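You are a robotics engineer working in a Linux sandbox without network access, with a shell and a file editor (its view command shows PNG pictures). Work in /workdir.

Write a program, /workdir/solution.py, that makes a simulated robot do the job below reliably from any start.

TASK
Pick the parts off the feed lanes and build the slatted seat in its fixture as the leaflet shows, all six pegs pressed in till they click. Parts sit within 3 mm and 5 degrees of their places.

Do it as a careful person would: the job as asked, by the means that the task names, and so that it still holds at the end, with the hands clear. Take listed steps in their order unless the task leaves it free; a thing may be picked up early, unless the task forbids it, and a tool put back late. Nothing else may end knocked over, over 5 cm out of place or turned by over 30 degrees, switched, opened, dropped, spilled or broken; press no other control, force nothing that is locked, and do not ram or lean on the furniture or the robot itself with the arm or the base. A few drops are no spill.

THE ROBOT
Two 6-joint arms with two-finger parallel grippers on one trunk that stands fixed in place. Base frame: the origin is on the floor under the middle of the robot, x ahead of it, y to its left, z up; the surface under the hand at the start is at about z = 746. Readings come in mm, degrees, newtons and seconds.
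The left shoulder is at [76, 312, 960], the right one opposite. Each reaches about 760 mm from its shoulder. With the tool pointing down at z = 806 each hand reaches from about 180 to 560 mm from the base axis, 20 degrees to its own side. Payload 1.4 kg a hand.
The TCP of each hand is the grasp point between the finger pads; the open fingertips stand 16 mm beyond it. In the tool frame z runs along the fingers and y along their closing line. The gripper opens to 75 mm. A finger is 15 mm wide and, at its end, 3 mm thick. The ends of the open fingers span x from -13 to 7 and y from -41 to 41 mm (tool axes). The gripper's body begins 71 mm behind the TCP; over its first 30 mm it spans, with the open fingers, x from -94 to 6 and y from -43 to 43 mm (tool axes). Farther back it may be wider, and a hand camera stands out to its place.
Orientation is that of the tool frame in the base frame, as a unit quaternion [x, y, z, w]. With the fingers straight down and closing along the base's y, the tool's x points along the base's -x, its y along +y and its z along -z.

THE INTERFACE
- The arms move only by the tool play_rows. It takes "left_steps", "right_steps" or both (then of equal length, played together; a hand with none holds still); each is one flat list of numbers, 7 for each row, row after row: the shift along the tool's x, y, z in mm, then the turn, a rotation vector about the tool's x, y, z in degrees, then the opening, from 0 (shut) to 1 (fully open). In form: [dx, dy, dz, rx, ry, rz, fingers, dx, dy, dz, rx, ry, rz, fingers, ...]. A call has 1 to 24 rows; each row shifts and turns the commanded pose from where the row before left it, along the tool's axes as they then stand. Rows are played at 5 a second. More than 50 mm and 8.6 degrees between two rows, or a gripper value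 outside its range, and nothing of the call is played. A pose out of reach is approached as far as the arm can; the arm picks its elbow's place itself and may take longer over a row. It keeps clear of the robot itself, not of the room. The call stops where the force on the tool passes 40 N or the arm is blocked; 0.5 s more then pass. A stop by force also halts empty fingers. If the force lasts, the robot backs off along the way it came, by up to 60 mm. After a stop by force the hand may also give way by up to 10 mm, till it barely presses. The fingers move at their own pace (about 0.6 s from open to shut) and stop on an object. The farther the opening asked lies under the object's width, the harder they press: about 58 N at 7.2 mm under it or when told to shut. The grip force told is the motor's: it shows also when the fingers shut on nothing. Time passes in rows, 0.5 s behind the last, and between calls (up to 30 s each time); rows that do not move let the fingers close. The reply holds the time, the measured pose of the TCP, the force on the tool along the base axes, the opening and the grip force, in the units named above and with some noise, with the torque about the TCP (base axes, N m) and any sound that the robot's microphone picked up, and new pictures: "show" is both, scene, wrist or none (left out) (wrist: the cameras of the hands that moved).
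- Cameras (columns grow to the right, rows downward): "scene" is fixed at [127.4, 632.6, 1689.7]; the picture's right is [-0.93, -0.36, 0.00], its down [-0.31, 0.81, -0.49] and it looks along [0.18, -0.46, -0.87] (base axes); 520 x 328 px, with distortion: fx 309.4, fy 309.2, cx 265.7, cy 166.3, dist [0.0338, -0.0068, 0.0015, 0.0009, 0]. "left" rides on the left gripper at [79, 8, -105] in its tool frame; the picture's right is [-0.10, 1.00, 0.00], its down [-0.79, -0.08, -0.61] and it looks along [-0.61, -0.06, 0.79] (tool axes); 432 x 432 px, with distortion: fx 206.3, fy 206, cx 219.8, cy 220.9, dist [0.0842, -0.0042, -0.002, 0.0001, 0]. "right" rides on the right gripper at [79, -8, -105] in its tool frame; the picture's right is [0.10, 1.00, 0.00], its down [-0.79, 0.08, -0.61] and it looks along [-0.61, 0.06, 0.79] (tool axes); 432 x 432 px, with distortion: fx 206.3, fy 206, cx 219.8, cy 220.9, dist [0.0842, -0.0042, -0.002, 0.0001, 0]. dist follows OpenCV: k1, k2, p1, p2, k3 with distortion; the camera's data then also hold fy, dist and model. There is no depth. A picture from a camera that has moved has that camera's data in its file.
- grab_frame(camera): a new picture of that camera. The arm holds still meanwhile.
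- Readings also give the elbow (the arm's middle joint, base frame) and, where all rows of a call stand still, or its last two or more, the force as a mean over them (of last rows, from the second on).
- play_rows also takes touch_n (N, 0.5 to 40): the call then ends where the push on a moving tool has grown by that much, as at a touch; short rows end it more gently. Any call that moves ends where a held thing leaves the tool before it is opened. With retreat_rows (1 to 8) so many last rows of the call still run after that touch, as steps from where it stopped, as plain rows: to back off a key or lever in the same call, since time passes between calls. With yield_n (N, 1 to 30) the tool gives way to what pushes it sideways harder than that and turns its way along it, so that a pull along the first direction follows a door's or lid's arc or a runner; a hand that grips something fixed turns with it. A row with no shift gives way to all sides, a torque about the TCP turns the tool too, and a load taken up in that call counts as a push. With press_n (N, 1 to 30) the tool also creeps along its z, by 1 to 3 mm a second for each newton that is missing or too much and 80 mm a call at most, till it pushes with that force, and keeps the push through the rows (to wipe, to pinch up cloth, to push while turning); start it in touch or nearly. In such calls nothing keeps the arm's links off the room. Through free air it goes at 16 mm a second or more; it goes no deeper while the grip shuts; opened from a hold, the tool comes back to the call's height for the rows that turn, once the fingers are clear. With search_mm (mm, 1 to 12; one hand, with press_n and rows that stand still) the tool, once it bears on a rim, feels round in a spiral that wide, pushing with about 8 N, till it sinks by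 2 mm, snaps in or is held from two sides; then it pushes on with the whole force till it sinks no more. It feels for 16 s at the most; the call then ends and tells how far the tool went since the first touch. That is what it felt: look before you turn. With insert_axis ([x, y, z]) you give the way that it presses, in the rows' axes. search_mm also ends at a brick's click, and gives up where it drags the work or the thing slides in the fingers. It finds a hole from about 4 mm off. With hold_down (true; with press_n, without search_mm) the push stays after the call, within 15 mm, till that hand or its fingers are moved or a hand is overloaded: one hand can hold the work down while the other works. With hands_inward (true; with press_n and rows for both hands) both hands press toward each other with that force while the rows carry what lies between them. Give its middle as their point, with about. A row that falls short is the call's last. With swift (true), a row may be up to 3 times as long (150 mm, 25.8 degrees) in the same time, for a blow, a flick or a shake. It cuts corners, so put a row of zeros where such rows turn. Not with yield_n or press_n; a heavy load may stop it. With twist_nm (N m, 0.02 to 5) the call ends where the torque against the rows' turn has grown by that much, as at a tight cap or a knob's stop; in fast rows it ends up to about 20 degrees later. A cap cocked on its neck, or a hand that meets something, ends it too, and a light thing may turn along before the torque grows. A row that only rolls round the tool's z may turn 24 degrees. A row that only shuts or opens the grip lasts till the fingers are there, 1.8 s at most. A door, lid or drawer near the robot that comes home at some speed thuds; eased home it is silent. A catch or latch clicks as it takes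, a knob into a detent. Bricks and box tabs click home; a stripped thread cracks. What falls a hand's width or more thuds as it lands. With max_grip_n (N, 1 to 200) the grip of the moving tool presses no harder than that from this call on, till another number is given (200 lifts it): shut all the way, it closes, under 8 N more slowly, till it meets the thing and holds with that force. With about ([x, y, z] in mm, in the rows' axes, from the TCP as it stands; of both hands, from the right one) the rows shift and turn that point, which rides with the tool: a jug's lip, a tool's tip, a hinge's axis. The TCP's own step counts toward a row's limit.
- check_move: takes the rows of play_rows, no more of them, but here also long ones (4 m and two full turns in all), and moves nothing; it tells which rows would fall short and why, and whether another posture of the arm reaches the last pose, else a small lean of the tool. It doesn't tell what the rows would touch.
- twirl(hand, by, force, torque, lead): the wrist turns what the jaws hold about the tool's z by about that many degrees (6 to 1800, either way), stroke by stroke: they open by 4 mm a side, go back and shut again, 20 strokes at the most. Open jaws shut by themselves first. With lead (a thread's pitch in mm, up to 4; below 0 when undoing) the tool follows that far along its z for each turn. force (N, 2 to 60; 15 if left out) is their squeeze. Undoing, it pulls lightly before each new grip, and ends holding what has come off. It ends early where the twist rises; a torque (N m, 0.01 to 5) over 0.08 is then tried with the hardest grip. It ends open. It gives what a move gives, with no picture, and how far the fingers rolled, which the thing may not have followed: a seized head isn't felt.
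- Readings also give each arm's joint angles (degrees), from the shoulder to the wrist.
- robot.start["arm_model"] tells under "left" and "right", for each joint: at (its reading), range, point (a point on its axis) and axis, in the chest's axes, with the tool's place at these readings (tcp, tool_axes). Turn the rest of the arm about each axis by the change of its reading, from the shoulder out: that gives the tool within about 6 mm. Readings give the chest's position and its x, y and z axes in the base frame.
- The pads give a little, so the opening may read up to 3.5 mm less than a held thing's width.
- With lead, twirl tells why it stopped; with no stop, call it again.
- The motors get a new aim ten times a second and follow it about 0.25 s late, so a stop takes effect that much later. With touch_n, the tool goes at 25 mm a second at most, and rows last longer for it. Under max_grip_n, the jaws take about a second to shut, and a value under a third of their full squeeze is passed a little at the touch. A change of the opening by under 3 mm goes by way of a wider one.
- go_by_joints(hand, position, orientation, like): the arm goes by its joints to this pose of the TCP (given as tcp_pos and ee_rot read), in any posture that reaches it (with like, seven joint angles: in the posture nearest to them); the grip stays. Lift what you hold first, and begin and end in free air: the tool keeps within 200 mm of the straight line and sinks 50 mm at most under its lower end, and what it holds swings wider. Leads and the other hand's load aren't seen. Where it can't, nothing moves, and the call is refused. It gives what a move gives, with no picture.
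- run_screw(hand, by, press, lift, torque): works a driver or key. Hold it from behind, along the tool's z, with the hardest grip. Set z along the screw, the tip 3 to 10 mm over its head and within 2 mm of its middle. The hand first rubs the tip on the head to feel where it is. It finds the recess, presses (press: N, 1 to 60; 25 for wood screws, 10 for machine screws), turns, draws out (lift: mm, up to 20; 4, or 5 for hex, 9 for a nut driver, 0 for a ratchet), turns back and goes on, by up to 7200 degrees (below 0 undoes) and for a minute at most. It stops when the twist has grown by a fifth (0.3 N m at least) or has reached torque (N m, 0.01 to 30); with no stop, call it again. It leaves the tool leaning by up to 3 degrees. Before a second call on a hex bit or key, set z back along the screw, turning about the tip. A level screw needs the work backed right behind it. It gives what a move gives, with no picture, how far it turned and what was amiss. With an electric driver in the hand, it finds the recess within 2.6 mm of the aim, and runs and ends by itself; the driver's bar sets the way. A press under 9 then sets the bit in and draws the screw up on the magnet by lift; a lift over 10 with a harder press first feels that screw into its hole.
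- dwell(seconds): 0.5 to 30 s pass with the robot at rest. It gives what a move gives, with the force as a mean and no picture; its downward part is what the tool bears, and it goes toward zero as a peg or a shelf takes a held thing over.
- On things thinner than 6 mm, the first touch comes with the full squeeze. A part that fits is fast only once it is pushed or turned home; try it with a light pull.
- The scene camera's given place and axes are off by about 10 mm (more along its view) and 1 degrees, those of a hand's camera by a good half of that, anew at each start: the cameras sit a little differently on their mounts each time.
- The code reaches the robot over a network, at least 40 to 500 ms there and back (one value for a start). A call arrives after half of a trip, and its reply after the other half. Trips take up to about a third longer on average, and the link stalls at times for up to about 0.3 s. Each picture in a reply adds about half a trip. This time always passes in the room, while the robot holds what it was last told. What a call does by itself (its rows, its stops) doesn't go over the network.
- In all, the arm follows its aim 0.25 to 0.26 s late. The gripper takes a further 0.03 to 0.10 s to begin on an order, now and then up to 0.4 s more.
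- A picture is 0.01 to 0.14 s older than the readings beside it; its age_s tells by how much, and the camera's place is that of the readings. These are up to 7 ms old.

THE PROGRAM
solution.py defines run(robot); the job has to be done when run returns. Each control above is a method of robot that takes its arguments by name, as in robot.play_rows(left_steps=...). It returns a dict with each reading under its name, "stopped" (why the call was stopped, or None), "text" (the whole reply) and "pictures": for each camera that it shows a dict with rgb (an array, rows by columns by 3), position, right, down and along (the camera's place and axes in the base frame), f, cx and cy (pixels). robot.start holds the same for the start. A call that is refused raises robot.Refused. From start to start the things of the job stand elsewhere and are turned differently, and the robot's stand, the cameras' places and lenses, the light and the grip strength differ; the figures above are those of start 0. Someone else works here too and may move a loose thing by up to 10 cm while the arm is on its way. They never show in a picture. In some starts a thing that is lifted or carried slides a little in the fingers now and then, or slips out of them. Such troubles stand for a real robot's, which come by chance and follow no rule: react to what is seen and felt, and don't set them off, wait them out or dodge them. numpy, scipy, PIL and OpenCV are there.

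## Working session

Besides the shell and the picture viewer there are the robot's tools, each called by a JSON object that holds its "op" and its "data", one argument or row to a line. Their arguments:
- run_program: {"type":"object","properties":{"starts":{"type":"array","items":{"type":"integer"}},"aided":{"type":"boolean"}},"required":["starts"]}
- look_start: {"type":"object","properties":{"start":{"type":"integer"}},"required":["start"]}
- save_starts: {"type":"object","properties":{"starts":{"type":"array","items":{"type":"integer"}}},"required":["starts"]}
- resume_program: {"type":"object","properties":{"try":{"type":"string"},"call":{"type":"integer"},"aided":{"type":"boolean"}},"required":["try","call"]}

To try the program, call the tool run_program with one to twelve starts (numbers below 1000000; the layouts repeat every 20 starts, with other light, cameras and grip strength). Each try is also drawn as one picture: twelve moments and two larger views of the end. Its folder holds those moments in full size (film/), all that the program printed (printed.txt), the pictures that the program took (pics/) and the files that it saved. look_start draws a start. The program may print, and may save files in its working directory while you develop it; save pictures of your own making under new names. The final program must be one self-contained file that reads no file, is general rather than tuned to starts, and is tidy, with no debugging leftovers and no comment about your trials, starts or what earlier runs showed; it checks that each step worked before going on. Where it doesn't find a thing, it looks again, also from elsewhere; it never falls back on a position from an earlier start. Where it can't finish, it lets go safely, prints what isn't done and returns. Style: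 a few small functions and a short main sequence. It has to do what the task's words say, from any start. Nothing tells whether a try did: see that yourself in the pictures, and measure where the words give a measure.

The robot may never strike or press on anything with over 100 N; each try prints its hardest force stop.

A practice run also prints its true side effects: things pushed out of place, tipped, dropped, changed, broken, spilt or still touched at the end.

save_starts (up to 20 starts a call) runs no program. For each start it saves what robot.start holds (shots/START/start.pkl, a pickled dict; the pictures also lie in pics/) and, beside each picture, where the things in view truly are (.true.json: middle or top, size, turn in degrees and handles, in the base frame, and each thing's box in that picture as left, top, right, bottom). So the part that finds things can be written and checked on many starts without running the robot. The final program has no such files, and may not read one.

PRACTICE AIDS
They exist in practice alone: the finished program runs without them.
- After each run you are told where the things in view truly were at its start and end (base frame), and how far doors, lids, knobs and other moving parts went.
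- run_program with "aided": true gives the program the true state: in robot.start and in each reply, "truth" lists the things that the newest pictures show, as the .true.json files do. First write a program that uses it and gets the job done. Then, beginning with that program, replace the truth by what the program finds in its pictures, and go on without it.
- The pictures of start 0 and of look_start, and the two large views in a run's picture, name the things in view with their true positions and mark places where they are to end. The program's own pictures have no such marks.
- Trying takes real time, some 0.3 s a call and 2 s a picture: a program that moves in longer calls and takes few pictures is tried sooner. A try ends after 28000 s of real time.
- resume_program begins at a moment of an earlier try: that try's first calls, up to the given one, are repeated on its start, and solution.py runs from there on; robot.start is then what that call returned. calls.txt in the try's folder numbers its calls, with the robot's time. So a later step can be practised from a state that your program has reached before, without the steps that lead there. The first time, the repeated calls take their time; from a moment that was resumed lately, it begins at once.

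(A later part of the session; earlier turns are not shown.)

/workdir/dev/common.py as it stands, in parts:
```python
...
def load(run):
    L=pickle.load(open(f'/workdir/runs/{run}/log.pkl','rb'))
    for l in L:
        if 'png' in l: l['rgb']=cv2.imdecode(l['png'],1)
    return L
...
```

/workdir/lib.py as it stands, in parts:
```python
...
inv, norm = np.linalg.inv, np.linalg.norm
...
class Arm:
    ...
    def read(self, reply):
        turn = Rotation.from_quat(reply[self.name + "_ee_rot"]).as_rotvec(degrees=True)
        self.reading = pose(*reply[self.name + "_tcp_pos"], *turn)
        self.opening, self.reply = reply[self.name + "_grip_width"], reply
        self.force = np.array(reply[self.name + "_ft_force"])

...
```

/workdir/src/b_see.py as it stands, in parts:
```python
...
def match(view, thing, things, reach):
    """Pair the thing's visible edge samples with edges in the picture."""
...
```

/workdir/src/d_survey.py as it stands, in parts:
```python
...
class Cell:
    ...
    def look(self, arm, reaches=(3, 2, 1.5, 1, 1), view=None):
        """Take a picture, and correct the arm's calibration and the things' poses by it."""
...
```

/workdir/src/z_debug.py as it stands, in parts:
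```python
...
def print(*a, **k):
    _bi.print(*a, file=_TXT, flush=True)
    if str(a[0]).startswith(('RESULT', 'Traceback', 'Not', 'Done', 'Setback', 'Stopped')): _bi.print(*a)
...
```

View /workdir/v/a.png

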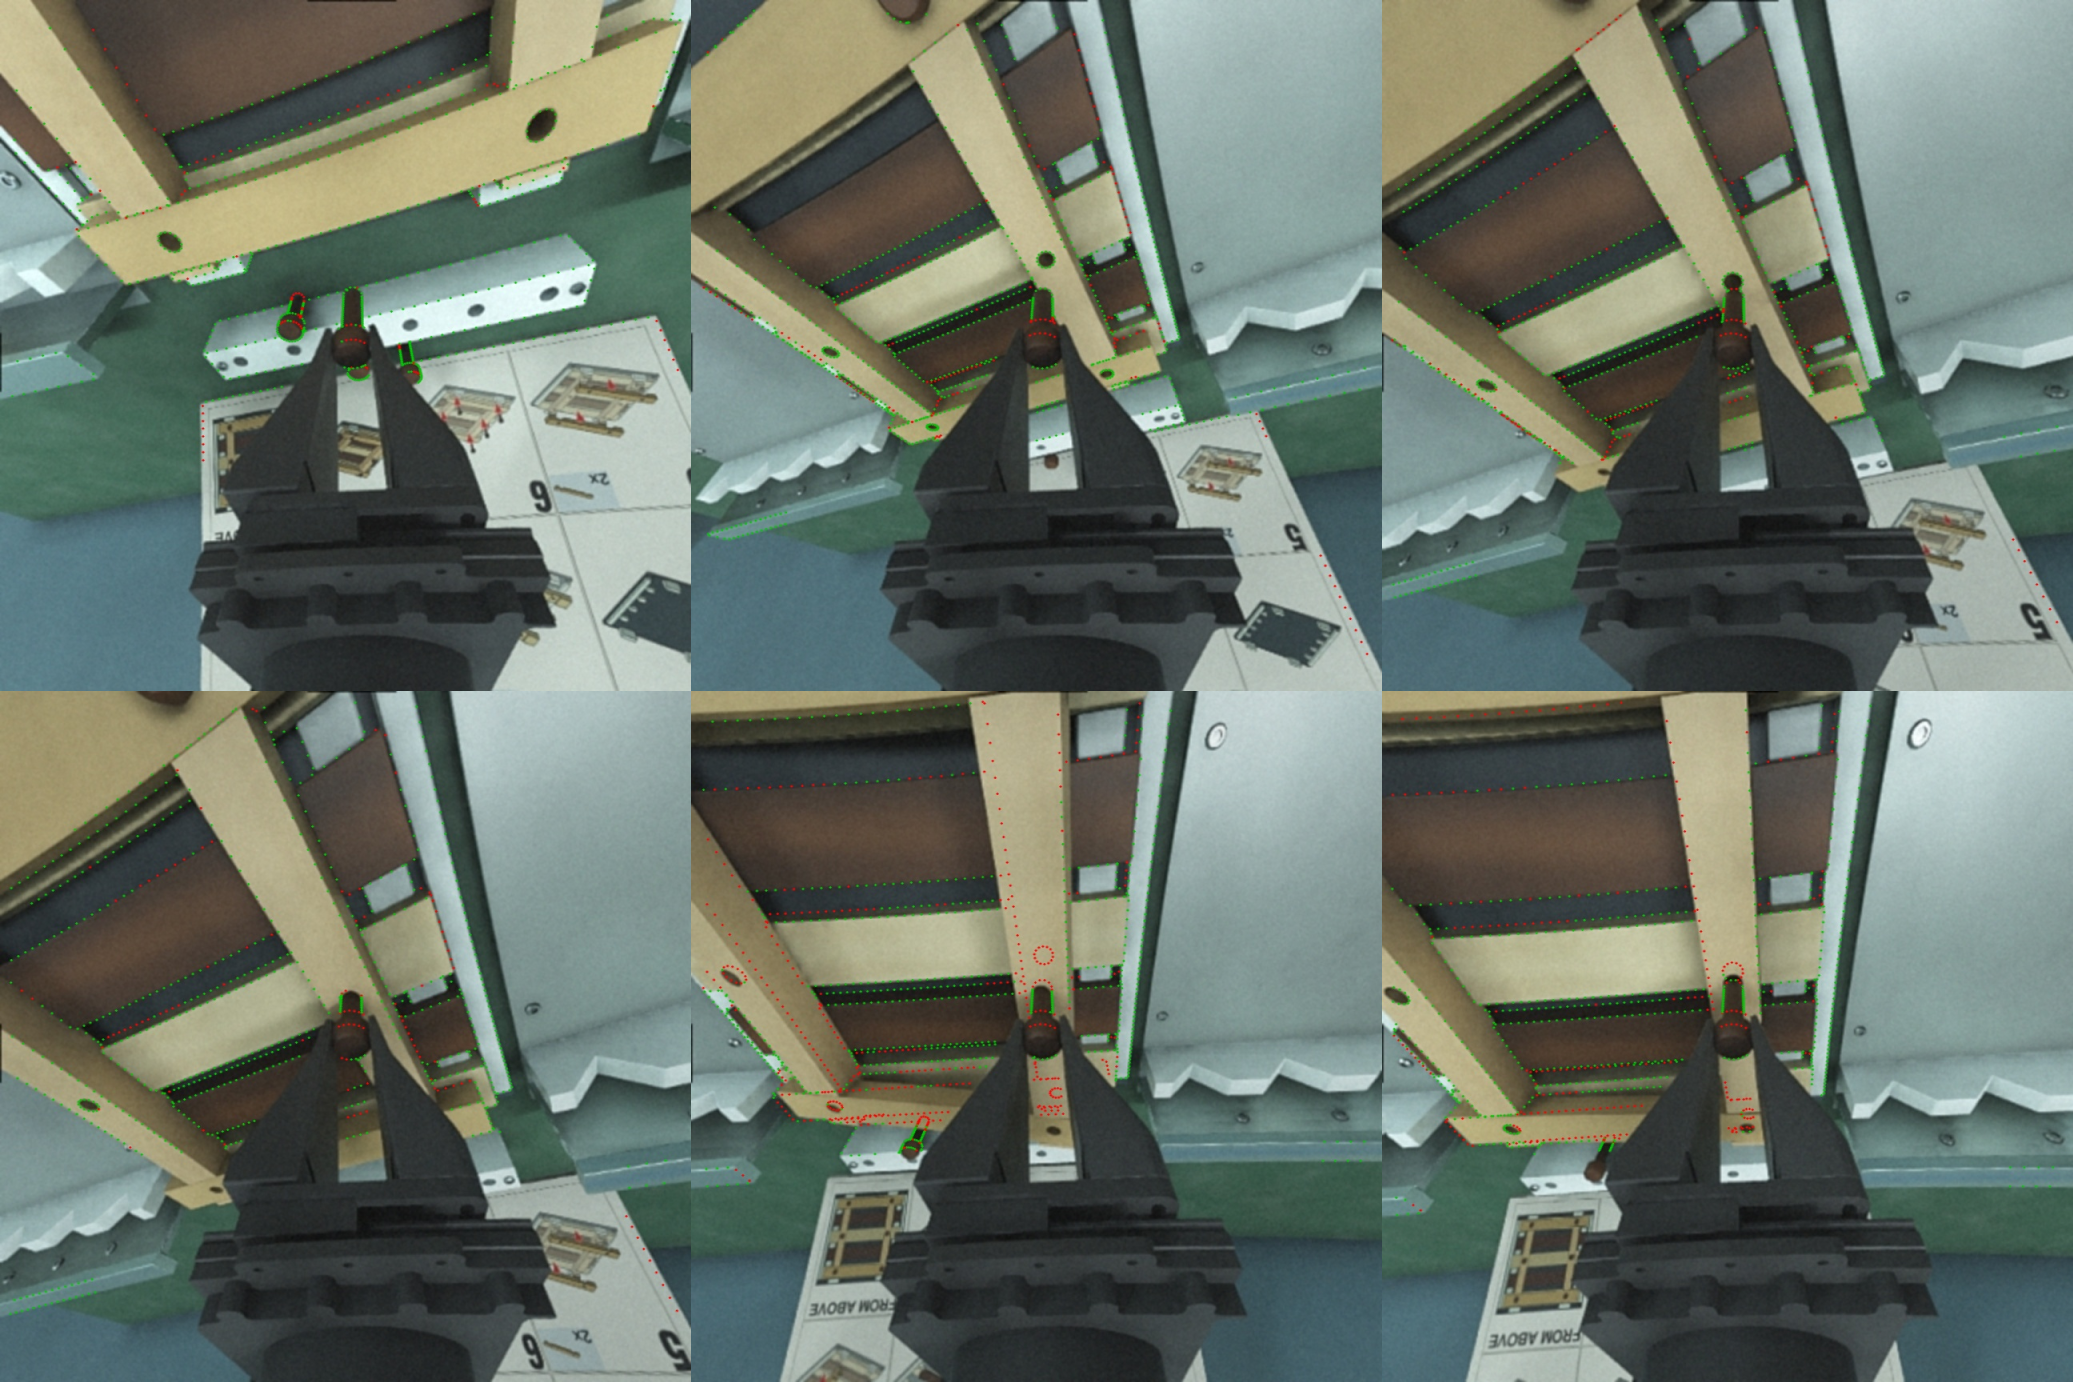

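```bash
cd /workdir; grep -h "JUMP" runs/030_start*/trace.txt | wc -l; grep -H "JUMP" runs/030_start*/trace.txt | sed 's/runs.030_//; s/.trace.txt//' ; grep -n "placed cross" runs/030_start*/trace.txt | sed 's/runs.030_//; s/.trace.txt//' | cut -c1-200
```

```text
28
start101:  refind brown slat [ 4.46  5.21 13.06 -3.69 -4.   -0.17] 0.09 0.42 JUMP
start101:  refind brown slat [-0.13 -4.76 12.53  0.19 -2.26  0.6 ] 0.28 0.67 JUMP
start101:  refind brown slat [ 0.    0.17  0.09 -5.99  0.   -0.  ] 0.36 0.58 JUMP
start101:  refind brown slat [-2.97 -6.81 -0.33 -6.15 -4.54  1.  ] 0.17 0.49 JUMP
start101:  refind brown slat [-0.92  0.94  6.66  7.07  1.32  0.35] 0.19 0.54 JUMP
start101:  refind brown slat [ 0.46 -6.68  2.72  6.73 -0.61 -0.15] 0.44 0.57 JUMP
start101:  refind brown slat [  0.1    3.58 -14.86   1.35  -0.76   0.06] 0.41 0.66 JUMP
start101:  refind brown slat [-3.01  3.56 -0.2   6.1   1.89 -0.22] 0.41 0.55 JUMP
start101:  refind brown slat [-0.05 -0.65  5.46 -7.07 -1.23 -0.09] 0.48 0.75 JUMP
start102:  refind brown slat [-1.07 -0.23 -0.23 -3.17  0.55 -0.16] 0.64 0.8 JUMP
start103:  refind cross rail [-0.27  0.06 -3.01 -0.1   4.2   0.21] 0.39 0.65 JUMP
start105:  refind pale slat [ 0.16  0.18  1.88  1.57 -3.64 -0.02] 0.55 0.8 JUMP
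start105:  refind pale slat [-0.11 -0.94 -3.65 -2.6   3.53 -0.76] 0.48 0.74 JUMP
start107:  refind brown slat [-0.17 -0.03 -1.05 -3.32 -0.02  0.06] 0.72 0.85 JUMP
start107:  refind side rail [-0.07 -7.01 12.46  0.11 -0.1  -0.22] 0.13 0.64 JUMP
start107:  refind side rail [-13.87  -0.03 -10.83  -0.24   1.97  -0.56] 0.19 0.61 JUMP
start107:  refind side rail [-7.16  0.21  1.65  0.42  2.51  0.11] 0.46 0.61 JUMP
start107:  refind side rail [ 0.51  1.82 -8.55  5.63 -4.41 -0.91] 0.34 0.48 JUMP
start110:  refind pale slat [ 2.02 -1.64  4.17  0.22 -1.94 -0.81] 0.48 0.88 JUMP
start112:  refind pale slat [ 2.8  -0.53  3.47 -0.76 -2.15 -0.27] 0.63 0.82 JUMP
start116:  refind peg [-8.79  1.75  7.82 -1.32 -6.42  0.09] 0.44 0.57 JUMP
start116:  refind peg [ 5.76 -1.2  -5.92 -0.22  5.18  0.18] 0.46 0.64 JUMP
start117:  refind cross rail [-1.19 -0.49  4.91 -0.64  2.1  -0.1 ] 0.63 0.77 JUMP
start117:  refind cross rail [ 2.5   0.03 -3.56  0.47 -1.78  0.4 ] 0.4 0.7 JUMP
start117:  refind cross rail [-2.88 -0.26  8.92 -0.65  3.72 -0.03] 0.62 0.76 JUMP
start117:  refind cross rail [  0.62   1.96 -10.23   4.79  -4.2   -0.42] 0.54 0.83 JUMP
start119:  refind brown slat [-5.12 -0.66  1.64 -2.87 -1.16 -0.34] 0.48 0.63 JUMP
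start119:  refind peg [ 0.8   0.39 -2.31  1.09 -2.53  0.11] 0.58 0.73 JUMP
start102:546:placed cross rail [0. 0. 0. 0. 0. 0.] 0.7413572588793533 true [116.   0.  31.] yaw -90.0 tilt 0
start102:602:placed cross rail [0. 0. 0. 0. 0. 0.] 0.7979752659400903 true [-116.    0.   31.] yaw 90.0 tilt 0
start103:649:placed cross rail [0. 0. 0. 0. 0. 0.] 0.6889389175473477 true [116.  -1.  31.] yaw -90.0 tilt 0
start103:708:placed cross rail [0. 0. 0. 0. 0. 0.] 0.5705052182163188 true [-116.   -1.   31.] yaw 90.0 tilt 0
start104:487:placed cross rail [0. 0. 0. 0. 0. 0.] 0.8069941955759482 true [116.   1.  31.] yaw 90.0 tilt 0
start104:541:placed cross rail [0. 0. 0. 0. 0. 0.] 0.7634520002610455 true [-116.    1.   31.] yaw -90.0 tilt 0
start105:558:placed cross rail [0. 0. 0. 0. 0. 0.] 0.7342690653647787 true [116.   0.  31.] yaw -90.0 tilt 0
start105:613:placed cross rail [0. 0. 0. 0. 0. 0.] 0.7675170553519725 true [-116.    0.   31.] yaw 90.0 tilt 0
start107:467:placed cross rail [0. 0. 0. 0. 0. 0.] 0.6718492466224547 true [-116.    0.   31.] yaw 90.0 tilt 0
start107:522:placed cross rail [0. 0. 0. 0. 0. 0.] 0.6467569713442229 true [116.   0.  31.] yaw -90.0 tilt 0
start110:309:placed cross rail [0. 0. 0. 0. 0. 0.] 0.8291950123430523 true [116.   0.  31.] yaw -90.0 tilt 0
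start110:339:placed cross rail [0. 0. 0. 0. 0. 0.] 0.8133001649890647 true [-116.    0.   31.] yaw 90.0 tilt 0
start112:367:placed cross rail [0. 0. 0. 0. 0. 0.] 0.7485515494903244 true [-116.    0.   31.] yaw 90.0 tilt 0
start112:396:placed cross rail [0. 0. 0. 0. 0. 0.] 0.637240846316686 true [116.   0.  31.] yaw -90.0 tilt 0
start116:277:placed cross rail [0. 0. 0. 0. 0. 0.] 0.6325745610284352 true [117.  -1.  31.] yaw -90.0 tilt 0
start116:308:placed cross rail [0. 0. 0. 0. 0. 0.] 0.7197743870464399 true [-116.   -1.   33.] yaw 90.0 tilt 5
start117:300:placed cross rail [-1.19 -0.49  4.91 -0.64  2.1  -0.1 ] 0.619054318492844 true [116.   0.  31.] yaw -90.0 tilt 0
start117:384:placed cross rail [-2.88 -0.26  8.92 -0.65  3.72 -0.03] 0.5984498701830228 true [116.   0.  31.] yaw -90.0 tilt 0
start117:451:placed cross rail [0. 0. 0. 0. 0. 0.] 0.7831733130300363 true [117.   0.  31.] yaw -90.0 tilt 0
start117:525:placed cross rail [0. 0. 0. 0. 0. 0.] 0.8169244119288384 true [-116.   -1.   31.] yaw 90.0 tilt 0
start119:612:placed cross rail [0. 0. 0. 0. 0. 0.] 0.7680488388043708 true [-116.    0.   31.] yaw 90.0 tilt 0
start119:666:placed cross rail [0. 0. 0. 0. 0. 0.] 0.7579935700432889 true [116.  -1.  31.] yaw -90.0 tilt 0
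```

```bash
cd /workdir; cat dev/common.py; cat dev/t6.py | head -40; cat dev/seat.py
```

```text
import sys,pickle,numpy as np,cv2
sys.path.insert(0,'/workdir')
import lib
from lib import *
np.set_printoptions(suppress=True,precision=2,linewidth=200)
def load(run):
    L=pickle.load(open(f'/workdir/runs/{run}/log.pkl','rb'))
    for l in L:
        if 'png' in l: l['rgb']=cv2.imdecode(l['png'],1)
    return L
def mkview(l,cov=None):
    K=l['lens']; v=View(dict(rgb=l['rgb'],f=K[0,0],fy=K[1,1],cx=K[0,2],cy=K[1,2],dist=l['dist']),l['pose'].copy(),spread(1.5,1.5,1.5,.3,.3,.3) if cov is None else cov)
    v.mask_hand(l['mount'],l['opening']); return v
def draw(view, things, sc=2):
    im = cv2.resize(view.rgb[..., ::-1].astype('u1'), None, fx=sc, fy=sc, interpolation=cv2.INTER_CUBIC)
    for th in things:
        m = match(view, th, things, 1)
        if m:
            for p, z, w in zip(view.project(apply(view.seen_from(th), m[0])), m[1], m[3]):
                cv2.circle(im, tuple((((p + .5) * sc - .5) * 16).astype(int)), 14, (0, 200, 0) if w > 0 and norm(p - z) < .9 else (0, 0, 255), -1, cv2.LINE_AA, 4)
    return im
import json
def camera_of(p): return pose(*p["position"], *Rotation.from_matrix(np.array([p["right"], p["down"], p["along"]]).T).as_rotvec(degrees=True))
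def nominal_mount(side):
    R=np.array([[-.104*side,.9945,0],[-.79,-.083*side,-.607],[-.604,-.063*side,.794]]).T
    return pose(79,8*side,-105,*Rotation.from_matrix(R).as_rotvec(degrees=True))
def picview(png,opening=75):
    p=json.load(open(png[:-4]+'.json')); p['rgb']=cv2.imread(png)[...,::-1]
    v=View(p,camera_of(p),spread(10,10,10,3,3,3)); v.mask_hand(nominal_mount(1 if 'left' in png else -1),opening); return v
from common import *
import time
src=open('/workdir/src/z_debug.py').read(); exec(src[src.index('def _thing_out'):]); _C=[0]
class R: pass
def restored(run,call):
    r=R(); r.start=pickle.load(open('/workdir/shots/0/start.pkl','rb'))
    return _restore(r,pickle.load(open(f'/workdir/runs/{run}/state{call:04d}.pkl','rb')))
if __name__=='__main__':
  for run,call in (('027_start28',66),('027_start33',44)):
    cell=restored(run,call); peg=in_the_way(cell)[0]
    for step in range(3):
        t=time.time(); costs=np.array([pick_costs(cell,a,peg) for a in cell.arms]); arm,turn,grip=cheapest(costs); a=cell.arms[arm]
        tool=peg.pose@TURNS[turn]@GRIP_POSES[grip]
        print(run,'pick',costs.min().round(1),a.name,turn*10,GRIPS[grip],'room',room(apply(tool,hand_points(a,32)),cell.things(peg)).min().round(1),'z',tool[:3,2],'head-only',costs[...,~ON_SHAFT].min().round(1),round(time.time()-t,1))
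        cell.loose.remove(peg); a.load=Thing('peg',PEG,inv(tool@a.mount)@peg.pose,RIGID,True)
        spots,c=resting_places(cell); goals=spots[:,None]@TURNS; c2=c[:,None]+awkwardness(a,holding(a,goals),32,cell.things()); i=cheapest(c2)
        print('  put',len(spots),c[i[0]].round(1),c2.min().round(1),goals[i][:3,3],goals[i][:3,2],round(time.time()-t,1))
        peg=Thing('peg',PEG,goals[i],RIGID); cell.loose.append(peg); a.load=None
import sys,re,glob
for d in sorted(glob.glob(f'/workdir/runs/{sys.argv[1]}_start*')):
    if len(sys.argv)>2 and d.split('start')[1] not in sys.argv[2:]: continue
    print('##',d[-8:]); L=open(d+'/trace.txt').read().split('\n')
    cur=None
    def nums(l): return [float(x) for x in re.findall(r'-?\d+\.?\d*(?:e-?\d+)?',l[l.index('['):])]
    out=''
    for l in L:
        s=l.strip()
        if s.startswith('== checkpoint') and 'over hole' not in s:
            rt=int(s.split('rt=')[1])
            if cur: print(f'{cur[0]:11s} {rt-cur[1]:4d}s',out)
            cur=(' '.join(s.split()[3:-1]),rt); out=''
        elif s.startswith('plan'): out+=s[s.index(']')+2:s.index(']')+3]+' '
        elif s.startswith('hover') and cur[0]!='peg': out+='H '
        elif s.startswith('down'): out+=f'd{nums(s)[2]:.0f} '
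        elif s.startswith('searched'): out+=f'S{nums(s)[2]:.1f} '
        elif s.startswith('bear'): out+=f'{"xy"[int(s.split()[1])]}{nums(s)[2]:.0f} '
        elif s.startswith('relaxed'): out+=f'R{nums(s)[2]:.1f} '
        elif s.startswith('placed'): out+='P'+str([round(x,1) for x in nums(s)[:3]])+' '+s[s.index('true'):] if 'true' in s else s
        elif 'JUMP' in s: out+='JUMP '
        elif s.startswith('Setback'): out+=' !!'+s[9:]
```

```bash
cd /workdir; cat dev/stray.py; cat dev/s2.py; for s in 101 102 103 104 105 107 112 114 119; do echo "## $s"; grep -E "^(stray|! stray|Setback|move part|put down|stock|== checkpoint .* setback)" runs/030_start$s/trace.txt | cut -c1-220; done
```

```text
from common import *
import time,re
SH={**SHAPES,'fixture':FIXTURE,'peg':PEG,'stand':STAND,'leaflet':LEAFLET}
X0=lambda s:430 if s%20 in (7,9,11,12,14,15,19) else 380 if s%20 in(1,13) else 330
def desc(p): return f"c={p[:3,3].round(1)} yaw={np.degrees(np.arctan2(p[1,0],p[0,0]))%180:.1f} pitch={np.degrees(np.arcsin(p[2,0])):.1f} tilt={np.degrees(np.arccos(p[2,2])):.0f}"
def case(s,n0,kind):
    L={l['n']:l for l in load(f'028_start{s}')}
    things=[Thing(k,SH[k],p,RIGID) for k,p,h,_ in L[n0-1]['things'] if not h]
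    views=[mkview(L[n]) for n in range(n0,n0+10)]
    return L,things,views
if __name__=='__main__':
  for s,n0,kind in ((56,35,'pale slat'),(47,87,'cross rail'),(59,49,'pale slat')):
    L,things,views=case(s,n0,kind)
    if s==59: views.append(mkview(L[47]))if 0 else 0
    for seed in range(2):
      t=time.time(); p=spot_stray(kind,views,things,np.random.default_rng(seed)); print(s,desc(p.pose),merit(p),time.time()-t)
from t6 import *
run,call,a,b=sys.argv[1],int(sys.argv[2]),int(sys.argv[3]),int(sys.argv[4])
cell=restored(run,call); L=[l for l in load(run) if a<=l['n']<=b]; ims=[]
for l in L:
    v=mkview(l); votes=votes_of(v,v.wooden,cell.things(),[*SLOTS,'leaflet'])
    im=v.rgb[...,::-1].astype('u1').copy(); m=im.copy(); m[votes>.9]=(0,0,255); m[abs(votes-.25)<.01]=(0,255,0)
    ims.append(cv2.addWeighted(im,.5,m,.5,0))
ims+=[ims[0]*0]*(-len(ims)%4)
cv2.imwrite('/workdir/v/a.png',np.vstack([np.hstack(ims[k:k+4]) for k in range(0,len(ims),4)]))
## 101
stock [0, 0, 0, 0, -1]
stock [0, 0, 0, 0, 0]
Setback: the pale slat slipped out of the fingers.
== checkpoint 123 setback rt=451
stray pale slat [63, 37, 59, -1, 6, 5, 50, 19] (array([ -1.01, 351.3 ,  17.77, 139.73,   1.19,  -0.67]), np.float64(0.77))
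stray pale slat [-9, -12, -47, -83, 2, -32, 77, 22] (array([  0.  , 345.32,  24.1 , 142.49,   0.97,  -0.7 ]), np.float64(0.59))
! stray pale slat [  0.   345.32  24.1  142.49   0.97  -0.7 ] 0.5873386649774329 true [  0. 343.  41.] yaw 0.0 tilt 45
stock [-1, 0, 0, 0, 0]
stray pale slat [157, 159, 19, 28, 109, 112, 2, 22] (array([107.  ,   6.45,  20.28,   0.37,   2.73,  88.69]), np.float64(0.64))
stray pale slat [91, 69, 17, 53, 31, 40, 48, 53] (array([  1.14, 345.65,  38.26,   0.04, -17.39, 179.02]), np.float64(0.58))
! stray pale slat [  1.14 345.65  38.26   0.04 -17.39 179.02] 0.5827219031658116 true [  0. 343.  41.] yaw 0.0 tilt 45
stock [-1, 0, 0, 0, 0]
stray pale slat [88, 87, 40, 59, 87, 92, 270, 182] (array([ -0.09, 344.02,  40.18,  46.06,   0.  ,  -0.07]), np.float64(0.8))
stray pale slat [55, 51, 231, 217, 41, 52, 35, 37] (array([  0.94, 344.74,  38.5 ,   1.99, -70.09, 165.72]), np.float64(0.85))
! stray pale slat [  0.94 344.74  38.5    1.99 -70.09 165.72] 0.8521537816348714 true [  0. 343.  41.] yaw 0.0 tilt 45
stock [0, 0, 0, 0, 0]
Setback: a brown slat is no longer where it was seen.
== checkpoint 323 setback rt=1094
stray brown slat [366, 266, 55, 76, 71, 65, 3, -6] (array([-0.51, -0.35,  9.55, -0.78, -0.39, 89.88]), np.float64(0.86))
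stray brown slat [3, 53, 143, 142, 80, 48, 56, 78] (array([51.01,  2.61, 35.34, 86.11, 86.24, 56.01]), np.float64(0.62))
! stray brown slat [51.01  2.61 35.34 86.11 86.24 56.01] 0.623590059244441 true [58.  0.  9.] yaw 90.0 tilt 0
stock [0, -1, 0, 0, 0]
stray brown slat [67, 56, 115, 150, 83, 80, 49, 49] (array([ -1.38, -40.07,  28.45, -36.09, -38.2 ,  84.33]), np.float64(0.59))
stray brown slat [21, 4, -65, -69, 8, 14, -42, -77] (array([27.73, -3.33, 29.23, 50.86, 44.06, 86.41]), np.float64(0.59))
! stray brown slat [27.73 -3.33 29.23 50.86 44.06 86.41] 0.5926834253014511 true [0. 0. 9.] yaw 90.0 tilt 0
stock [0, -1, 0, 0, 0]
stray brown slat [60, 61, 38, 37, 10, 17, 55, -1] (array([31.37, -1.32, 21.21, 40.11, 40.49, 82.73]), np.float64(0.62))
stray brown slat [-101, -32, -22, -101, 29, 19, -142, -127] (array([42.41,  0.1 , 31.39, -9.51,  5.3 , 84.46]), np.float64(0.43))
! stray brown slat [42.41  0.1  31.39 -9.51  5.3  84.46] 0.42973527400605643 true [58.  0.  9.] yaw 90.0 tilt 0
stock [0, -1, 0, 0, 0]
Setback: no brown slat was found.
== checkpoint 415 setback rt=1441
stray brown slat [88, 79, -10, -82, 135, 97, 5, 4] (array([ 29.57,  -2.85,  49.15, 120.86, 108.58,  -3.01]), np.float64(0.63))
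stray brown slat [98, 78, 111, 87, 90, 83, 134, 117] (array([54.13,  2.84, 31.93, 98.59, 98.5 , 43.74]), np.float64(0.61))
! stray brown slat [54.13  2.84 31.93 98.59 98.5  43.74] 0.608328999182703 true [58.  0.  9.] yaw 90.0 tilt 0
stock [0, -1, 0, 0, 0]
stray brown slat [49, 69, 52, 57, 135, 101, 41, 44] (array([ -3.78, -16.36,  19.73,  -1.95,   1.74,  89.46]), np.float64(0.56))
stray brown slat [122, 117, 192, 177, 211, 86, 161, 92] (array([ 48.47,   2.26,  29.27, 125.28, 126.9 ,   6.02]), np.float64(0.68))
! stray brown slat [ 48.47   2.26  29.27 125.28 126.9    6.02] 0.6814135163649726 true [58.  0.  9.] yaw 90.0 tilt 0
stock [0, 0, 0, 0, 0]
move part 63.306020385527546 right [180.   0.  38.   0.  -5.]
Setback: the fingers missed the brown slat.
== checkpoint 501 setback rt=1718
stray brown slat [392, 392, 139, 131, 70, 88, 93, 17] (array([-0.32, -0.16,  8.73, -0.88, -0.86, 90.  ]), np.float64(0.9))
stray brown slat [129, 127, 200, 212, 5, 7, 97, 95] (array([  50.25,    4.6 ,   23.19, -125.17, -128.92,   -6.43]), np.float64(0.72))
! stray brown slat [  50.25    4.6    23.19 -125.17 -128.92   -6.43] 0.7157410878370347 true [58.  0.  9.] yaw 90.0 tilt 0
stock [0, 0, 0, 0, 0]
move part 65.49857844373682 right [180.   0.  38.   0.   0.]
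Setback: a brown slat is no longer where it was seen.
== checkpoint 545 setback rt=1853
stray brown slat [98, 98, -33, 14, 18, -31, -126, -42] (array([ 37.71,   0.11,  34.2 , -14.61,   1.64,  84.59]), np.float64(0.55))
stray brown slat [105, 96, 149, 141, 45, 29, 58, 94] (array([56.37,  0.97, 29.14, 99.63, 99.99, 44.34]), np.float64(0.64))
! stray brown slat [56.37  0.97 29.14 99.63 99.99 44.34] 0.6401648267130501 true [58.  0.  9.] yaw 90.0 tilt 0
stock [0, -1, 0, 0, 0]
stray brown slat [180, 182, 63, 92, 133, 114, 47, 60] (array([ 33.24, -25.57,  61.01, 123.3 , 114.79,  -2.48]), np.float64(0.65))
stray brown slat [39, 32, 63, 60, 60, 51, 57, 50] (array([56.14,  3.  , 31.13, 98.12, 98.67, 50.06]), np.float64(0.5))
! stray brown slat [56.14  3.   31.13 98.12 98.67 50.06] 0.5023076961541731 true [58.  0.  9.] yaw 90.0 tilt 0
stock [0, -1, 0, 0, 0]
stray brown slat [-4, -17, 138, 141, 1, -66, 92, 94] (array([ 34.8 ,   0.34,  37.62, 117.84, 105.93,   5.68]), np.float64(0.67))
stray brown slat [45, -2, 44, 53, 15, 71, 96, 97] (array([55.83, -6.95, 29.71, 99.52, 99.36, 41.76]), np.float64(0.64))
! stray brown slat [55.83 -6.95 29.71 99.52 99.36 41.76] 0.6406971375807942 true [58.  0.  9.] yaw 90.0 tilt 0
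stock [0, 0, 0, 0, 0]
move part 63.76160434564064 left [-90. 180.  38. -35. -10.]
Setback: the left hand did not get to its place.
== checkpoint 652 setback rt=2248
move part 66.96818924042037 right [180.   0.  38.   0.  -5.]
Setback: the fingers missed the brown slat.
== checkpoint 671 setback rt=2286
stray brown slat [12, 0, 173, 112, 7, 13, 28, 27] (array([ 39.22,  -8.45,  31.61, 123.22, 118.33,   4.27]), np.float64(0.66))
stray brown slat [68, 51, 75, 74, 14, 40, 78, 74] (array([52.17,  1.38, 33.74, 81.15, 81.12, 60.46]), np.float64(0.52))
! stray brown slat [52.17  1.38 33.74 81.15 81.12 60.46] 0.5242727557084766 true [58.  0.  9.] yaw 90.0 tilt 0
stock [0, -1, 0, 0, 0]
stray brown slat [150, 165, 70, 88, 90, 78, 60, 71] (array([ 21.36, -52.08,  70.25, 124.38, 111.99, -10.76]), np.float64(0.62))
stray brown slat [52, 58, 0, 72, 50, 28, 77, 110] (array([50.07, -2.41, 41.6 , 86.51, 87.37, 45.96]), np.float64(0.58))
! stray brown slat [50.07 -2.41 41.6  86.51 87.37 45.96] 0.5808564287945732 true [58.  0.  9.] yaw 90.0 tilt 0
stock [0, -1, 0, 0, 0]
stray brown slat [100, 68, -5, -5, 50, 50, 34, 32] (array([ 26.35, -13.89,  50.24, 116.53, 103.26,   2.5 ]), np.float64(0.57))
stray brown slat [77, 44, 64, 64, 20, 37, 42, 34] (array([ 53.84,   2.11,  27.44, 113.02, 113.54,  25.69]), np.float64(0.61))
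! stray brown slat [ 53.84   2.11  27.44 113.02 113.54  25.69] 0.6145925516224189 true [58.  0.  9.] yaw 90.0 tilt 0
stock [0, 0, 0, 0, 0]
move part 64.96361462403476 right [180.   0.  38.   0.   0.]
Setback: the fingers missed the brown slat.
== checkpoint 782 setback rt=2675
stray brown slat [100, 108, 57, 34, 143, 137, 19, 12] (array([ 33.2 ,   0.54,  42.5 , 122.01, 108.55,  -3.99]), np.float64(0.64))
stray brown slat [88, 80, 124, 122, 46, 50, 110, 111] (array([55.33,  4.02, 30.27, 99.47, 99.9 , 45.02]), np.float64(0.63))
! stray brown slat [55.33  4.02 30.27 99.47 99.9  45.02] 0.6286312062444678 true [58.  0.  9.] yaw 90.0 tilt 0
stock [0, -1, 0, 0, 0]
stray brown slat [172, 166, -6, -9, 101, 135, -6, -15] (array([ 40.33,   1.27,  45.29, 123.33, 109.78,  -9.74]), np.float64(0.64))
stray brown slat [20, 53, 77, 84, 39, 44, 47, 48] (array([  52.94,    3.31,   25.84, -108.37, -108.75,   32.08]), np.float64(0.52))
! stray brown slat [  52.94    3.31   25.84 -108.37 -108.75   32.08] 0.5190020142135066 true [58.  0.  9.] yaw 90.0 tilt 0
stock [0, -1, 0, 0, 0]
stray brown slat [70, 63, 109, 34, 36, 22, 6, -7] (array([ 33.45, -40.88,  39.14, -46.96, -31.99,  81.19]), np.float64(0.55))
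stray brown slat [31, 25, 28, 15, 202, 64, 59, 69] (array([54.65,  0.54, 14.36, -0.38, -4.35, 91.3 ]), np.float64(0.7))
! stray brown slat [54.65  0.54 14.36 -0.38 -4.35 91.3 ] 0.6970747023011832 true [58.  0.  9.] yaw 90.0 tilt 0
stock [0, 0, 0, 0, 0]
## 102
stock [0, 0, 0, 0, 0]
Setback: the pale slat slipped out of the fingers.
== checkpoint 65 setback rt=258
stray pale slat [368, 367, 110, 87, 198, 200, 114, 108] (array([-4.72, 25.3 , 14.24,  1.46, -1.59, 63.44]), np.float64(0.93))
stray pale slat [152, 151, 225, 232, 412, 413, 411, 414] (array([-4.97, 25.26, 13.71,  1.49, -1.8 , 63.47]), np.float64(0.93))
! stray pale slat [-4.97 25.26 13.71  1.49 -1.8  63.47] 0.9306862503953055 true [-5. 25. 14.] yaw 63.0 tilt 2
stock [0, 0, 0, 0, 0]
Setback: the side rail slipped out of the fingers.
== checkpoint 313 setback rt=1031
stray side rail [447, 446, 227, 90, 251, 251, 211, 212] (array([-17.86, 308.08,  34.68,  -1.83,  10.36,  29.26]), np.float64(0.92))
stray side rail [385, 385, 124, 150, 208, 214, 147, 148] (array([-18.04, 308.87,  35.52,  -2.48,  10.39,  29.4 ]), np.float64(0.93))
! stray side rail [-18.04 308.87  35.52  -2.48  10.39  29.4 ] 0.9334834296176256 true [-18. 309.  35.] yaw 29.0 tilt 10
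stock [0, 0, 0, 0, 0]
## 103
stock [0, 0, 0, 0, 0]
Setback: practice drop of the pale slat.
== checkpoint 147 setback rt=491
stray pale slat [335, 335, 69, 55, 209, 208, 39, 29] (array([ 79.23, 351.27,  74.9 ,  -6.35,  -1.33, 155.68]), np.float64(0.91))
stray pale slat [307, 306, 78, 93, 192, 194, 76, 77] (array([ 79.27, 351.35,  74.79,  -6.26,  -1.37, 155.73]), np.float64(0.92))
! stray pale slat [ 79.27 351.35  74.79  -6.26  -1.37 155.73] 0.9183453237410071 true [ 79. 351.  76.] yaw -24.0 tilt 5
stock [0, 0, 0, 0, 0]
Setback: practice drop of the cross rail.
== checkpoint 376 setback rt=1421
stray cross rail [61, 26, 130, 133, 24, 22, 329, 330] (array([ 70.08, 248.71,  46.79,   6.02, -18.08,  29.46]), np.float64(0.88))
stray cross rail [90, 92, 15, 16, 244, 245, 27, 30] (array([ 69.95, 248.31,  46.48,   5.78, -18.08,  29.49]), np.float64(0.89))
! stray cross rail [ 69.95 248.31  46.48   5.78 -18.08  29.49] 0.886985486557221 true [ 70. 248.  47.] yaw 30.0 tilt 19
stock [0, 0, 0, 0, 0]
## 104
stock [0, 0, 0, 0, -1]
stock [0, 0, 0, 0, 0]
## 105
stock [0, 0, 0, 0, -1]
stock [0, 0, 0, 0, 0]
## 107
stock [0, 0, 0, 0, 0]
Setback: a side rail does not go into its place.
== checkpoint 433 setback rt=1886
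put down 0.2639053687286543 [  0.   200.69  39.45 -45.     0.     0.  ]
Setback: a side rail is no longer where it was seen.
== checkpoint 456 setback rt=1931
stray side rail [414, 418, 232, 234, 242, 242, 255, 258] (array([ 19.46, 217.47,  48.37,  -2.2 , -16.66,  20.13]), np.float64(0.87))
stray side rail [314, 312, 196, 198, 181, 180, 188, 199] (array([ 19.34, 217.65,  48.45,  -2.99, -16.87,  19.94]), np.float64(0.84))
! stray side rail [ 19.34 217.65  48.45  -2.99 -16.87  19.94] 0.8392757092650129 true [ 20. 218.  48.] yaw 21.0 tilt 17
stock [0, 0, 0, 0, 0]
## 112
stock [0, 0, 0, 0, 0]
Setback: a pale slat does not lie in its place.
== checkpoint 134 setback rt=460
Setback: practice drop of the brown slat.
== checkpoint 265 setback rt=778
stray brown slat [256, 256, 64, 83, 339, 340, 101, 59] (array([ 64.56, 157.67,  21.73,  -9.29,   2.37, 145.95]), np.float64(0.89))
stray brown slat [199, 198, 67, 64, 271, 270, 93, 94] (array([ 64.73, 157.42,  21.67,  -9.33,   2.07, 146.01]), np.float64(0.86))
! stray brown slat [ 64.73 157.42  21.67  -9.33   2.07 146.01] 0.8613484582201629 true [ 65. 157.  23.] yaw -34.0 tilt 7
stock [0, 0, 0, 0, 0]
## 114
stock [0, 0, 0, 0, 0]
Setback: practice drop of the pale slat.
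== checkpoint 106 setback rt=273
stray pale slat [18, 5, 67, 42, 73, 84, 16, -2] (array([  -1.5 ,  367.85,   23.7 ,    1.09, -107.63,  143.91]), np.float64(0.69))
stray pale slat [66, 80, 69, 56, 76, 86, 53, 13] (array([   0.15,  340.29,   16.37,   -1.36,  -25.16, -178.13]), np.float64(0.62))
! stray pale slat [   0.15  340.29   16.37   -1.36  -25.16 -178.13] 0.62453271844321 true [  0. 343.  41.] yaw 0.0 tilt 45
stock [-1, 0, 0, 0, 0]
stray pale slat [30, 20, 186, -33, 62, 72, 127, 135] (array([   0.39,  343.77,   40.79, -134.1 ,   -0.03,    0.54]), np.float64(0.72))
stray pale slat [55, 59, 119, 91, 61, 44, 24, 28] (array([ -0.2 , 344.37,  25.27,   0.03, 169.39, -60.49]), np.float64(0.63))
! stray pale slat [ -0.2  344.37  25.27   0.03 169.39 -60.49] 0.6322945521698984 true [  0. 343.  41.] yaw 0.0 tilt 45
stock [-1, 0, 0, 0, 0]
stray pale slat [-10, -17, -79, -83, -38, -53, 36, 46] (array([  1.11, 354.62,  14.84, 140.18,   1.17,  -0.55]), np.float64(0.79))
stray pale slat [59, 64, 112, 108, 48, 27, 93, 93] (array([   0.22,  343.41,   23.01,    0.09, -165.21,   71.02]), np.float64(0.62))
! stray pale slat [   0.22  343.41   23.01    0.09 -165.21   71.02] 0.6198990423173091 true [  0. 343.  41.] yaw 0.0 tilt 45
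stock [0, 0, 0, 0, 0]
Setback: a pale slat lies where the hands cannot take it.
== checkpoint 197 setback rt=789
Setback: a pale slat lies where the hands cannot take it.
== checkpoint 198 setback rt=807
Setback: a pale slat lies where the hands cannot take it.
== checkpoint 198 setback rt=809
Setback: a pale slat lies where the hands cannot take it.
== checkpoint 198 setback rt=812
Setback: a pale slat lies where the hands cannot take it.
== checkpoint 198 setback rt=815
Setback: a pale slat lies where the hands cannot take it.
== checkpoint 198 setback rt=816
Setback: a pale slat lies where the hands cannot take it.
== checkpoint 198 setback rt=818
Setback: a pale slat lies where the hands cannot take it.
== checkpoint 198 setback rt=820
## 119
stock [0, 0, 0, 0, 0]
Setback: a pale slat does not go into its place.
== checkpoint 121 setback rt=362
put down 0.6642688090978465 [  0.   208.78  41.21  45.     0.     0.  ]
Setback: the left hand did not get to its place.
== checkpoint 307 setback rt=831
Setback: practice drop of the brown slat.
== checkpoint 331 setback rt=868
stray brown slat [185, 184, 183, 183, 264, 263, 263, 261] (array([ 57.45, 162.79,  20.85,  -6.23,  10.32, 156.86]), np.float64(0.88))
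stray brown slat [201, 200, 72, 74, 98, 84, 60, 57] (array([ 57.58, 162.65,  20.62,  -6.46,   9.96, 156.92]), np.float64(0.87))
! stray brown slat [ 57.58 162.65  20.62  -6.46   9.96 156.92] 0.8724385116137693 true [ 57. 162.  22.] yaw -22.0 tilt 9
stock [0, 0, 0, 0, 0]
Setback: a peg is no longer where it was seen.
== checkpoint 548 setback rt=2017
stock [0, 0, 0, 0, 0]
Setback: a peg is no longer where it was seen.
== checkpoint 633 setback rt=2698
stock [0, 0, 0, 0, -1]
stock [0, 0, 0, 0, -1]
stock [0, 0, 0, 0, 0]
```

```bash
cd /workdir/dev; cat > m1.py <<'E'
from common import *
import re,glob
out=[]
for d in sorted(glob.glob('/workdir/runs/030_start*')):
    L={l['n']:l for l in pickle.load(open(d+'/log.pkl','rb'))}
    T=open(d+'/trace.txt').read().split('\n'); kind=None; n=0
    for s in T:
        if s.startswith('== checkpoint'): kind=' '.join(s.split()[3:-1])
        if s.startswith('plan') and kind!='peg':
            c=np.array([float(x) for x in s[s.index(']')+1:].split('[')[1].split(']')[0].split()][:3]); n=2
        m=re.match(r'\s*look(\d+)',s)
        if m and n:
            n-=1; l=L[int(m[1])]
            t=min((t for t in l['things'] if t[0]==kind and not t[2]),key=lambda t:norm(t[1][:3,3]-c))
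            sm=re.findall(kind[:2]+f'{t[3]:.2f}/(\\d+)',s); sm=int(sm[0]) if sm else 0
            out.append((t[3]*sm/(sm+20),sm,d[-3:],m[1],kind,n))
out.sort()
for o in out[:25]: print(o)
print(len(out),np.percentile([o[0] for o in out],[5,10,25,50]))
E
python3 m1.py; cd ..; for s in 117 119; do grep -n -B9 -A3 "Setback: a peg is no" runs/030_start$s/trace.txt | cut -c1-250; done; grep -n -B14 -A3 "did not get to its place" runs/030_start119/trace.txt | cut -c1-250
```

```text
(np.float64(0.10267422315194208), 86, '101', '101', 'brown slat', 1)
(np.float64(0.14592174873553862), 147, '107', '57', 'side rail', 1)
(np.float64(0.1724137931034483), 96, '101', '191', 'brown slat', 1)
(np.float64(0.2019106516522061), 100, '101', '237', 'brown slat', 1)
(np.float64(0.264), 105, '101', '173', 'brown slat', 1)
(np.float64(0.3931096354160722), 135, '105', '87', 'cross rail', 1)
(np.float64(0.396643116145191), 91, '107', '74', 'side rail', 1)
(np.float64(0.42094127322343117), 91, '107', '75', 'side rail', 0)
(np.float64(0.430587117339736), 122, '101', '102', 'brown slat', 0)
(np.float64(0.43333333333333335), 100, '101', '241', 'brown slat', 1)
(np.float64(0.45762711864406774), 98, '101', '287', 'brown slat', 1)
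(np.float64(0.512721820518479), 134, '117', '78', 'cross rail', 1)
(np.float64(0.5345772618539038), 153, '101', '238', 'brown slat', 0)
(np.float64(0.5355823789490911), 29, '112', '71', 'brown slat', 1)
(np.float64(0.5652173913043478), 49, '101', '288', 'brown slat', 0)
(np.float64(0.5763044262697506), 81, '107', '58', 'side rail', 0)
(np.float64(0.6074431089720307), 167, '112', '27', 'pale slat', 1)
(np.float64(0.6183361838394499), 116, '119', '64', 'brown slat', 1)
(np.float64(0.622378466790711), 167, '102', '52', 'pale slat', 1)
(np.float64(0.6296296296296297), 61, '101', '174', 'brown slat', 0)
(np.float64(0.6387748704077689), 75, '103', '22', 'pale slat', 0)
(np.float64(0.6430696311930278), 116, '119', '65', 'brown slat', 0)
(np.float64(0.6491106885443241), 93, '103', '65', 'brown slat', 1)
(np.float64(0.656319290465632), 64, '116', '46', 'brown slat', 0)
(np.float64(0.6598246415309971), 57, '102', '66', 'brown slat', 0)
234 [0.53 0.66 0.75 0.81]
609-== checkpoint 499 peg rt=2406
610-plan [0.51 0.12 0.37 0.17 3.77] left [238.52 175.85  31.79   1.45  -2.61   0.01] [-116.   90.] 250 [0. 0. 0. 9. 0.]
611-  [call 500 t=771.2] stops so far: 1, the hardest at 40 N
612-  [call 501 t=776.0] stops so far: 1, the hardest at 40 N
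613-  [call 502 t=781.4] stops so far: 1, the hardest at 40 N
614-  [call 503 t=782.5] stops so far: 1, the hardest at 40 N
615-    settled 1 [-1.1   0.07  0.05  0.14 -0.08 -0.64]
616-  look101 left t=782.5 rt=2430 cpu=129 c=504 innov [-0.6 -0.4  0.5 -0.2 -0.3 -0.1] fi0.91/122 st0.87/59 pa0.70/12 pa0.71/12 pa0.88/27 br0.72/32 br0.79/29 si0.93/37 cr0.74/24 cr0.85/54 le1.00/101 pe0.75/20 pe0.30/59 pe0.69/51
617-peg at [241.23 176.46  31.75   3.17  -2.4    0.06] 0.22212369236250634
618:Setback: a peg is no longer where it was seen.
619-== checkpoint 504 setback rt=2430
620-  [call 505 t=784.0] stops so far: 1, the hardest at 40 N
621-  [call 506 t=789.5] stops so far: 1, the hardest at 40 N
666-placed cross rail [0. 0. 0. 0. 0. 0.] 0.7579935700432889 true [116.  -1.  31.] yaw -90.0 tilt 0
667-== checkpoint 544 peg rt=1984
668-plan [4.16 1.06 1.69 1.18 1.08 7.43] left [160.83  12.83  28.48  -0.83   1.07  -0.02] [  0. -90.] 0 [30.  0.  0.  9.  0.]
669-  [call 545 t=891.6] stops so far: 2, the hardest at 40 N
670-  [call 546 t=892.7] stops so far: 2, the hardest at 40 N
671-  [call 547 t=893.6] stops so far: 2, the hardest at 40 N
672-    settled 2 [1.11 0.   1.89 0.23 0.2  0.27]
673-  look115 left t=893.6 rt=2017 cpu=150 c=548 innov [ 1.   0.1  0.2 -0.4 -0.4  0.2] fi0.45/23 st0.99/109 si0.88/13 si1.00/12 cr0.83/95 le0.97/99 pe0.90/63 pe0.17/67 pe0.08/58 pe0.20/58 pe0.90/31 pe0.84/25
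674-peg at [161.89  13.87  28.68  -0.78   0.92  -0.02] 0.13371908295053753
675:Setback: a peg is no longer where it was seen.
676-== checkpoint 548 setback rt=2017
677-  [call 549 t=895.3] stops so far: 2, the hardest at 40 N
678-  [call 550 t=900.4] stops so far: 2, the hardest at 40 N
--
789-plan [  4.11   1.76   1.2    7.43 108.24] left [158.99 -29.07  28.57  -0.38   1.26   0.01] [116.  90.] 0 [30.  0.  0.  9.  0.]
790-  [call 628 t=1052.4] stops so far: 2, the hardest at 40 N
791-  [call 629 t=1058.0] stops so far: 2, the hardest at 40 N
792-  [call 630 t=1059.5] stops so far: 2, the hardest at 40 N
793-  [call 631 t=1064.7] stops so far: 2, the hardest at 40 N
794-  [call 632 t=1065.8] stops so far: 2, the hardest at 40 N
795-    settled 1 [-2.17  0.64 -0.84  0.03 -0.16 -0.06]
796-  look137 left t=1065.8 rt=2698 cpu=192 c=633 innov [ 2.1 -0.5  0.6 -0.2  0.1  0.2] fi0.45/21 st0.96/111 si0.50/23 cr0.76/107 le0.97/99 pe0.82/66 pe0.14/54 pe0.15/41 pe0.57/47
797-peg at [154.42 -23.47  27.47  -0.33   1.48   0.  ] 0.10380083202696187
798:Setback: a peg is no longer where it was seen.
799-== checkpoint 633 setback rt=2698
800-  [call 634 t=1067.6] stops so far: 2, the hardest at 40 N
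801-  [call 635 t=1072.7] stops so far: 2, the hardest at 40 N
282-  [call 296 t=474.3] stops so far: 1, the hardest at 40 N
283-    settled 2 [-0.92  0.37 -0.84  0.14  0.02 -0.19]
284-  [call 297 t=475.4] stops so far: 1, the hardest at 40 N
285-  [call 298 t=476.3] stops so far: 1, the hardest at 40 N
286-  [call 299 t=477.2] stops so far: 1, the hardest at 40 N
287-  [call 300 t=478.1] stops so far: 1, the hardest at 40 N
288-  [call 301 t=479.1] stops so far: 1, the hardest at 40 N
289-  [call 302 t=480.0] stops so far: 1, the hardest at 40 N
290-  [call 303 t=480.9] stops so far: 1, the hardest at 40 N
291-  [call 304 t=481.8] stops so far: 1, the hardest at 40 N
292-  [call 305 t=482.7] stops so far: 1, the hardest at 40 N
293-  [call 306 t=483.6] stops so far: 1, the hardest at 40 N
294-  [call 307 t=484.5] stops so far: 1, the hardest at 40 N
295-    settled 9 [ 2.55 -1.88  6.82  0.3   0.58 -0.75]
296:Setback: the left hand did not get to its place.
297-== checkpoint 307 setback rt=831
298-  [call 308 t=485.9] stops so far: 1, the hardest at 40 N
299-  [call 309 t=488.4] stops so far: 1, the hardest at 40 N
```

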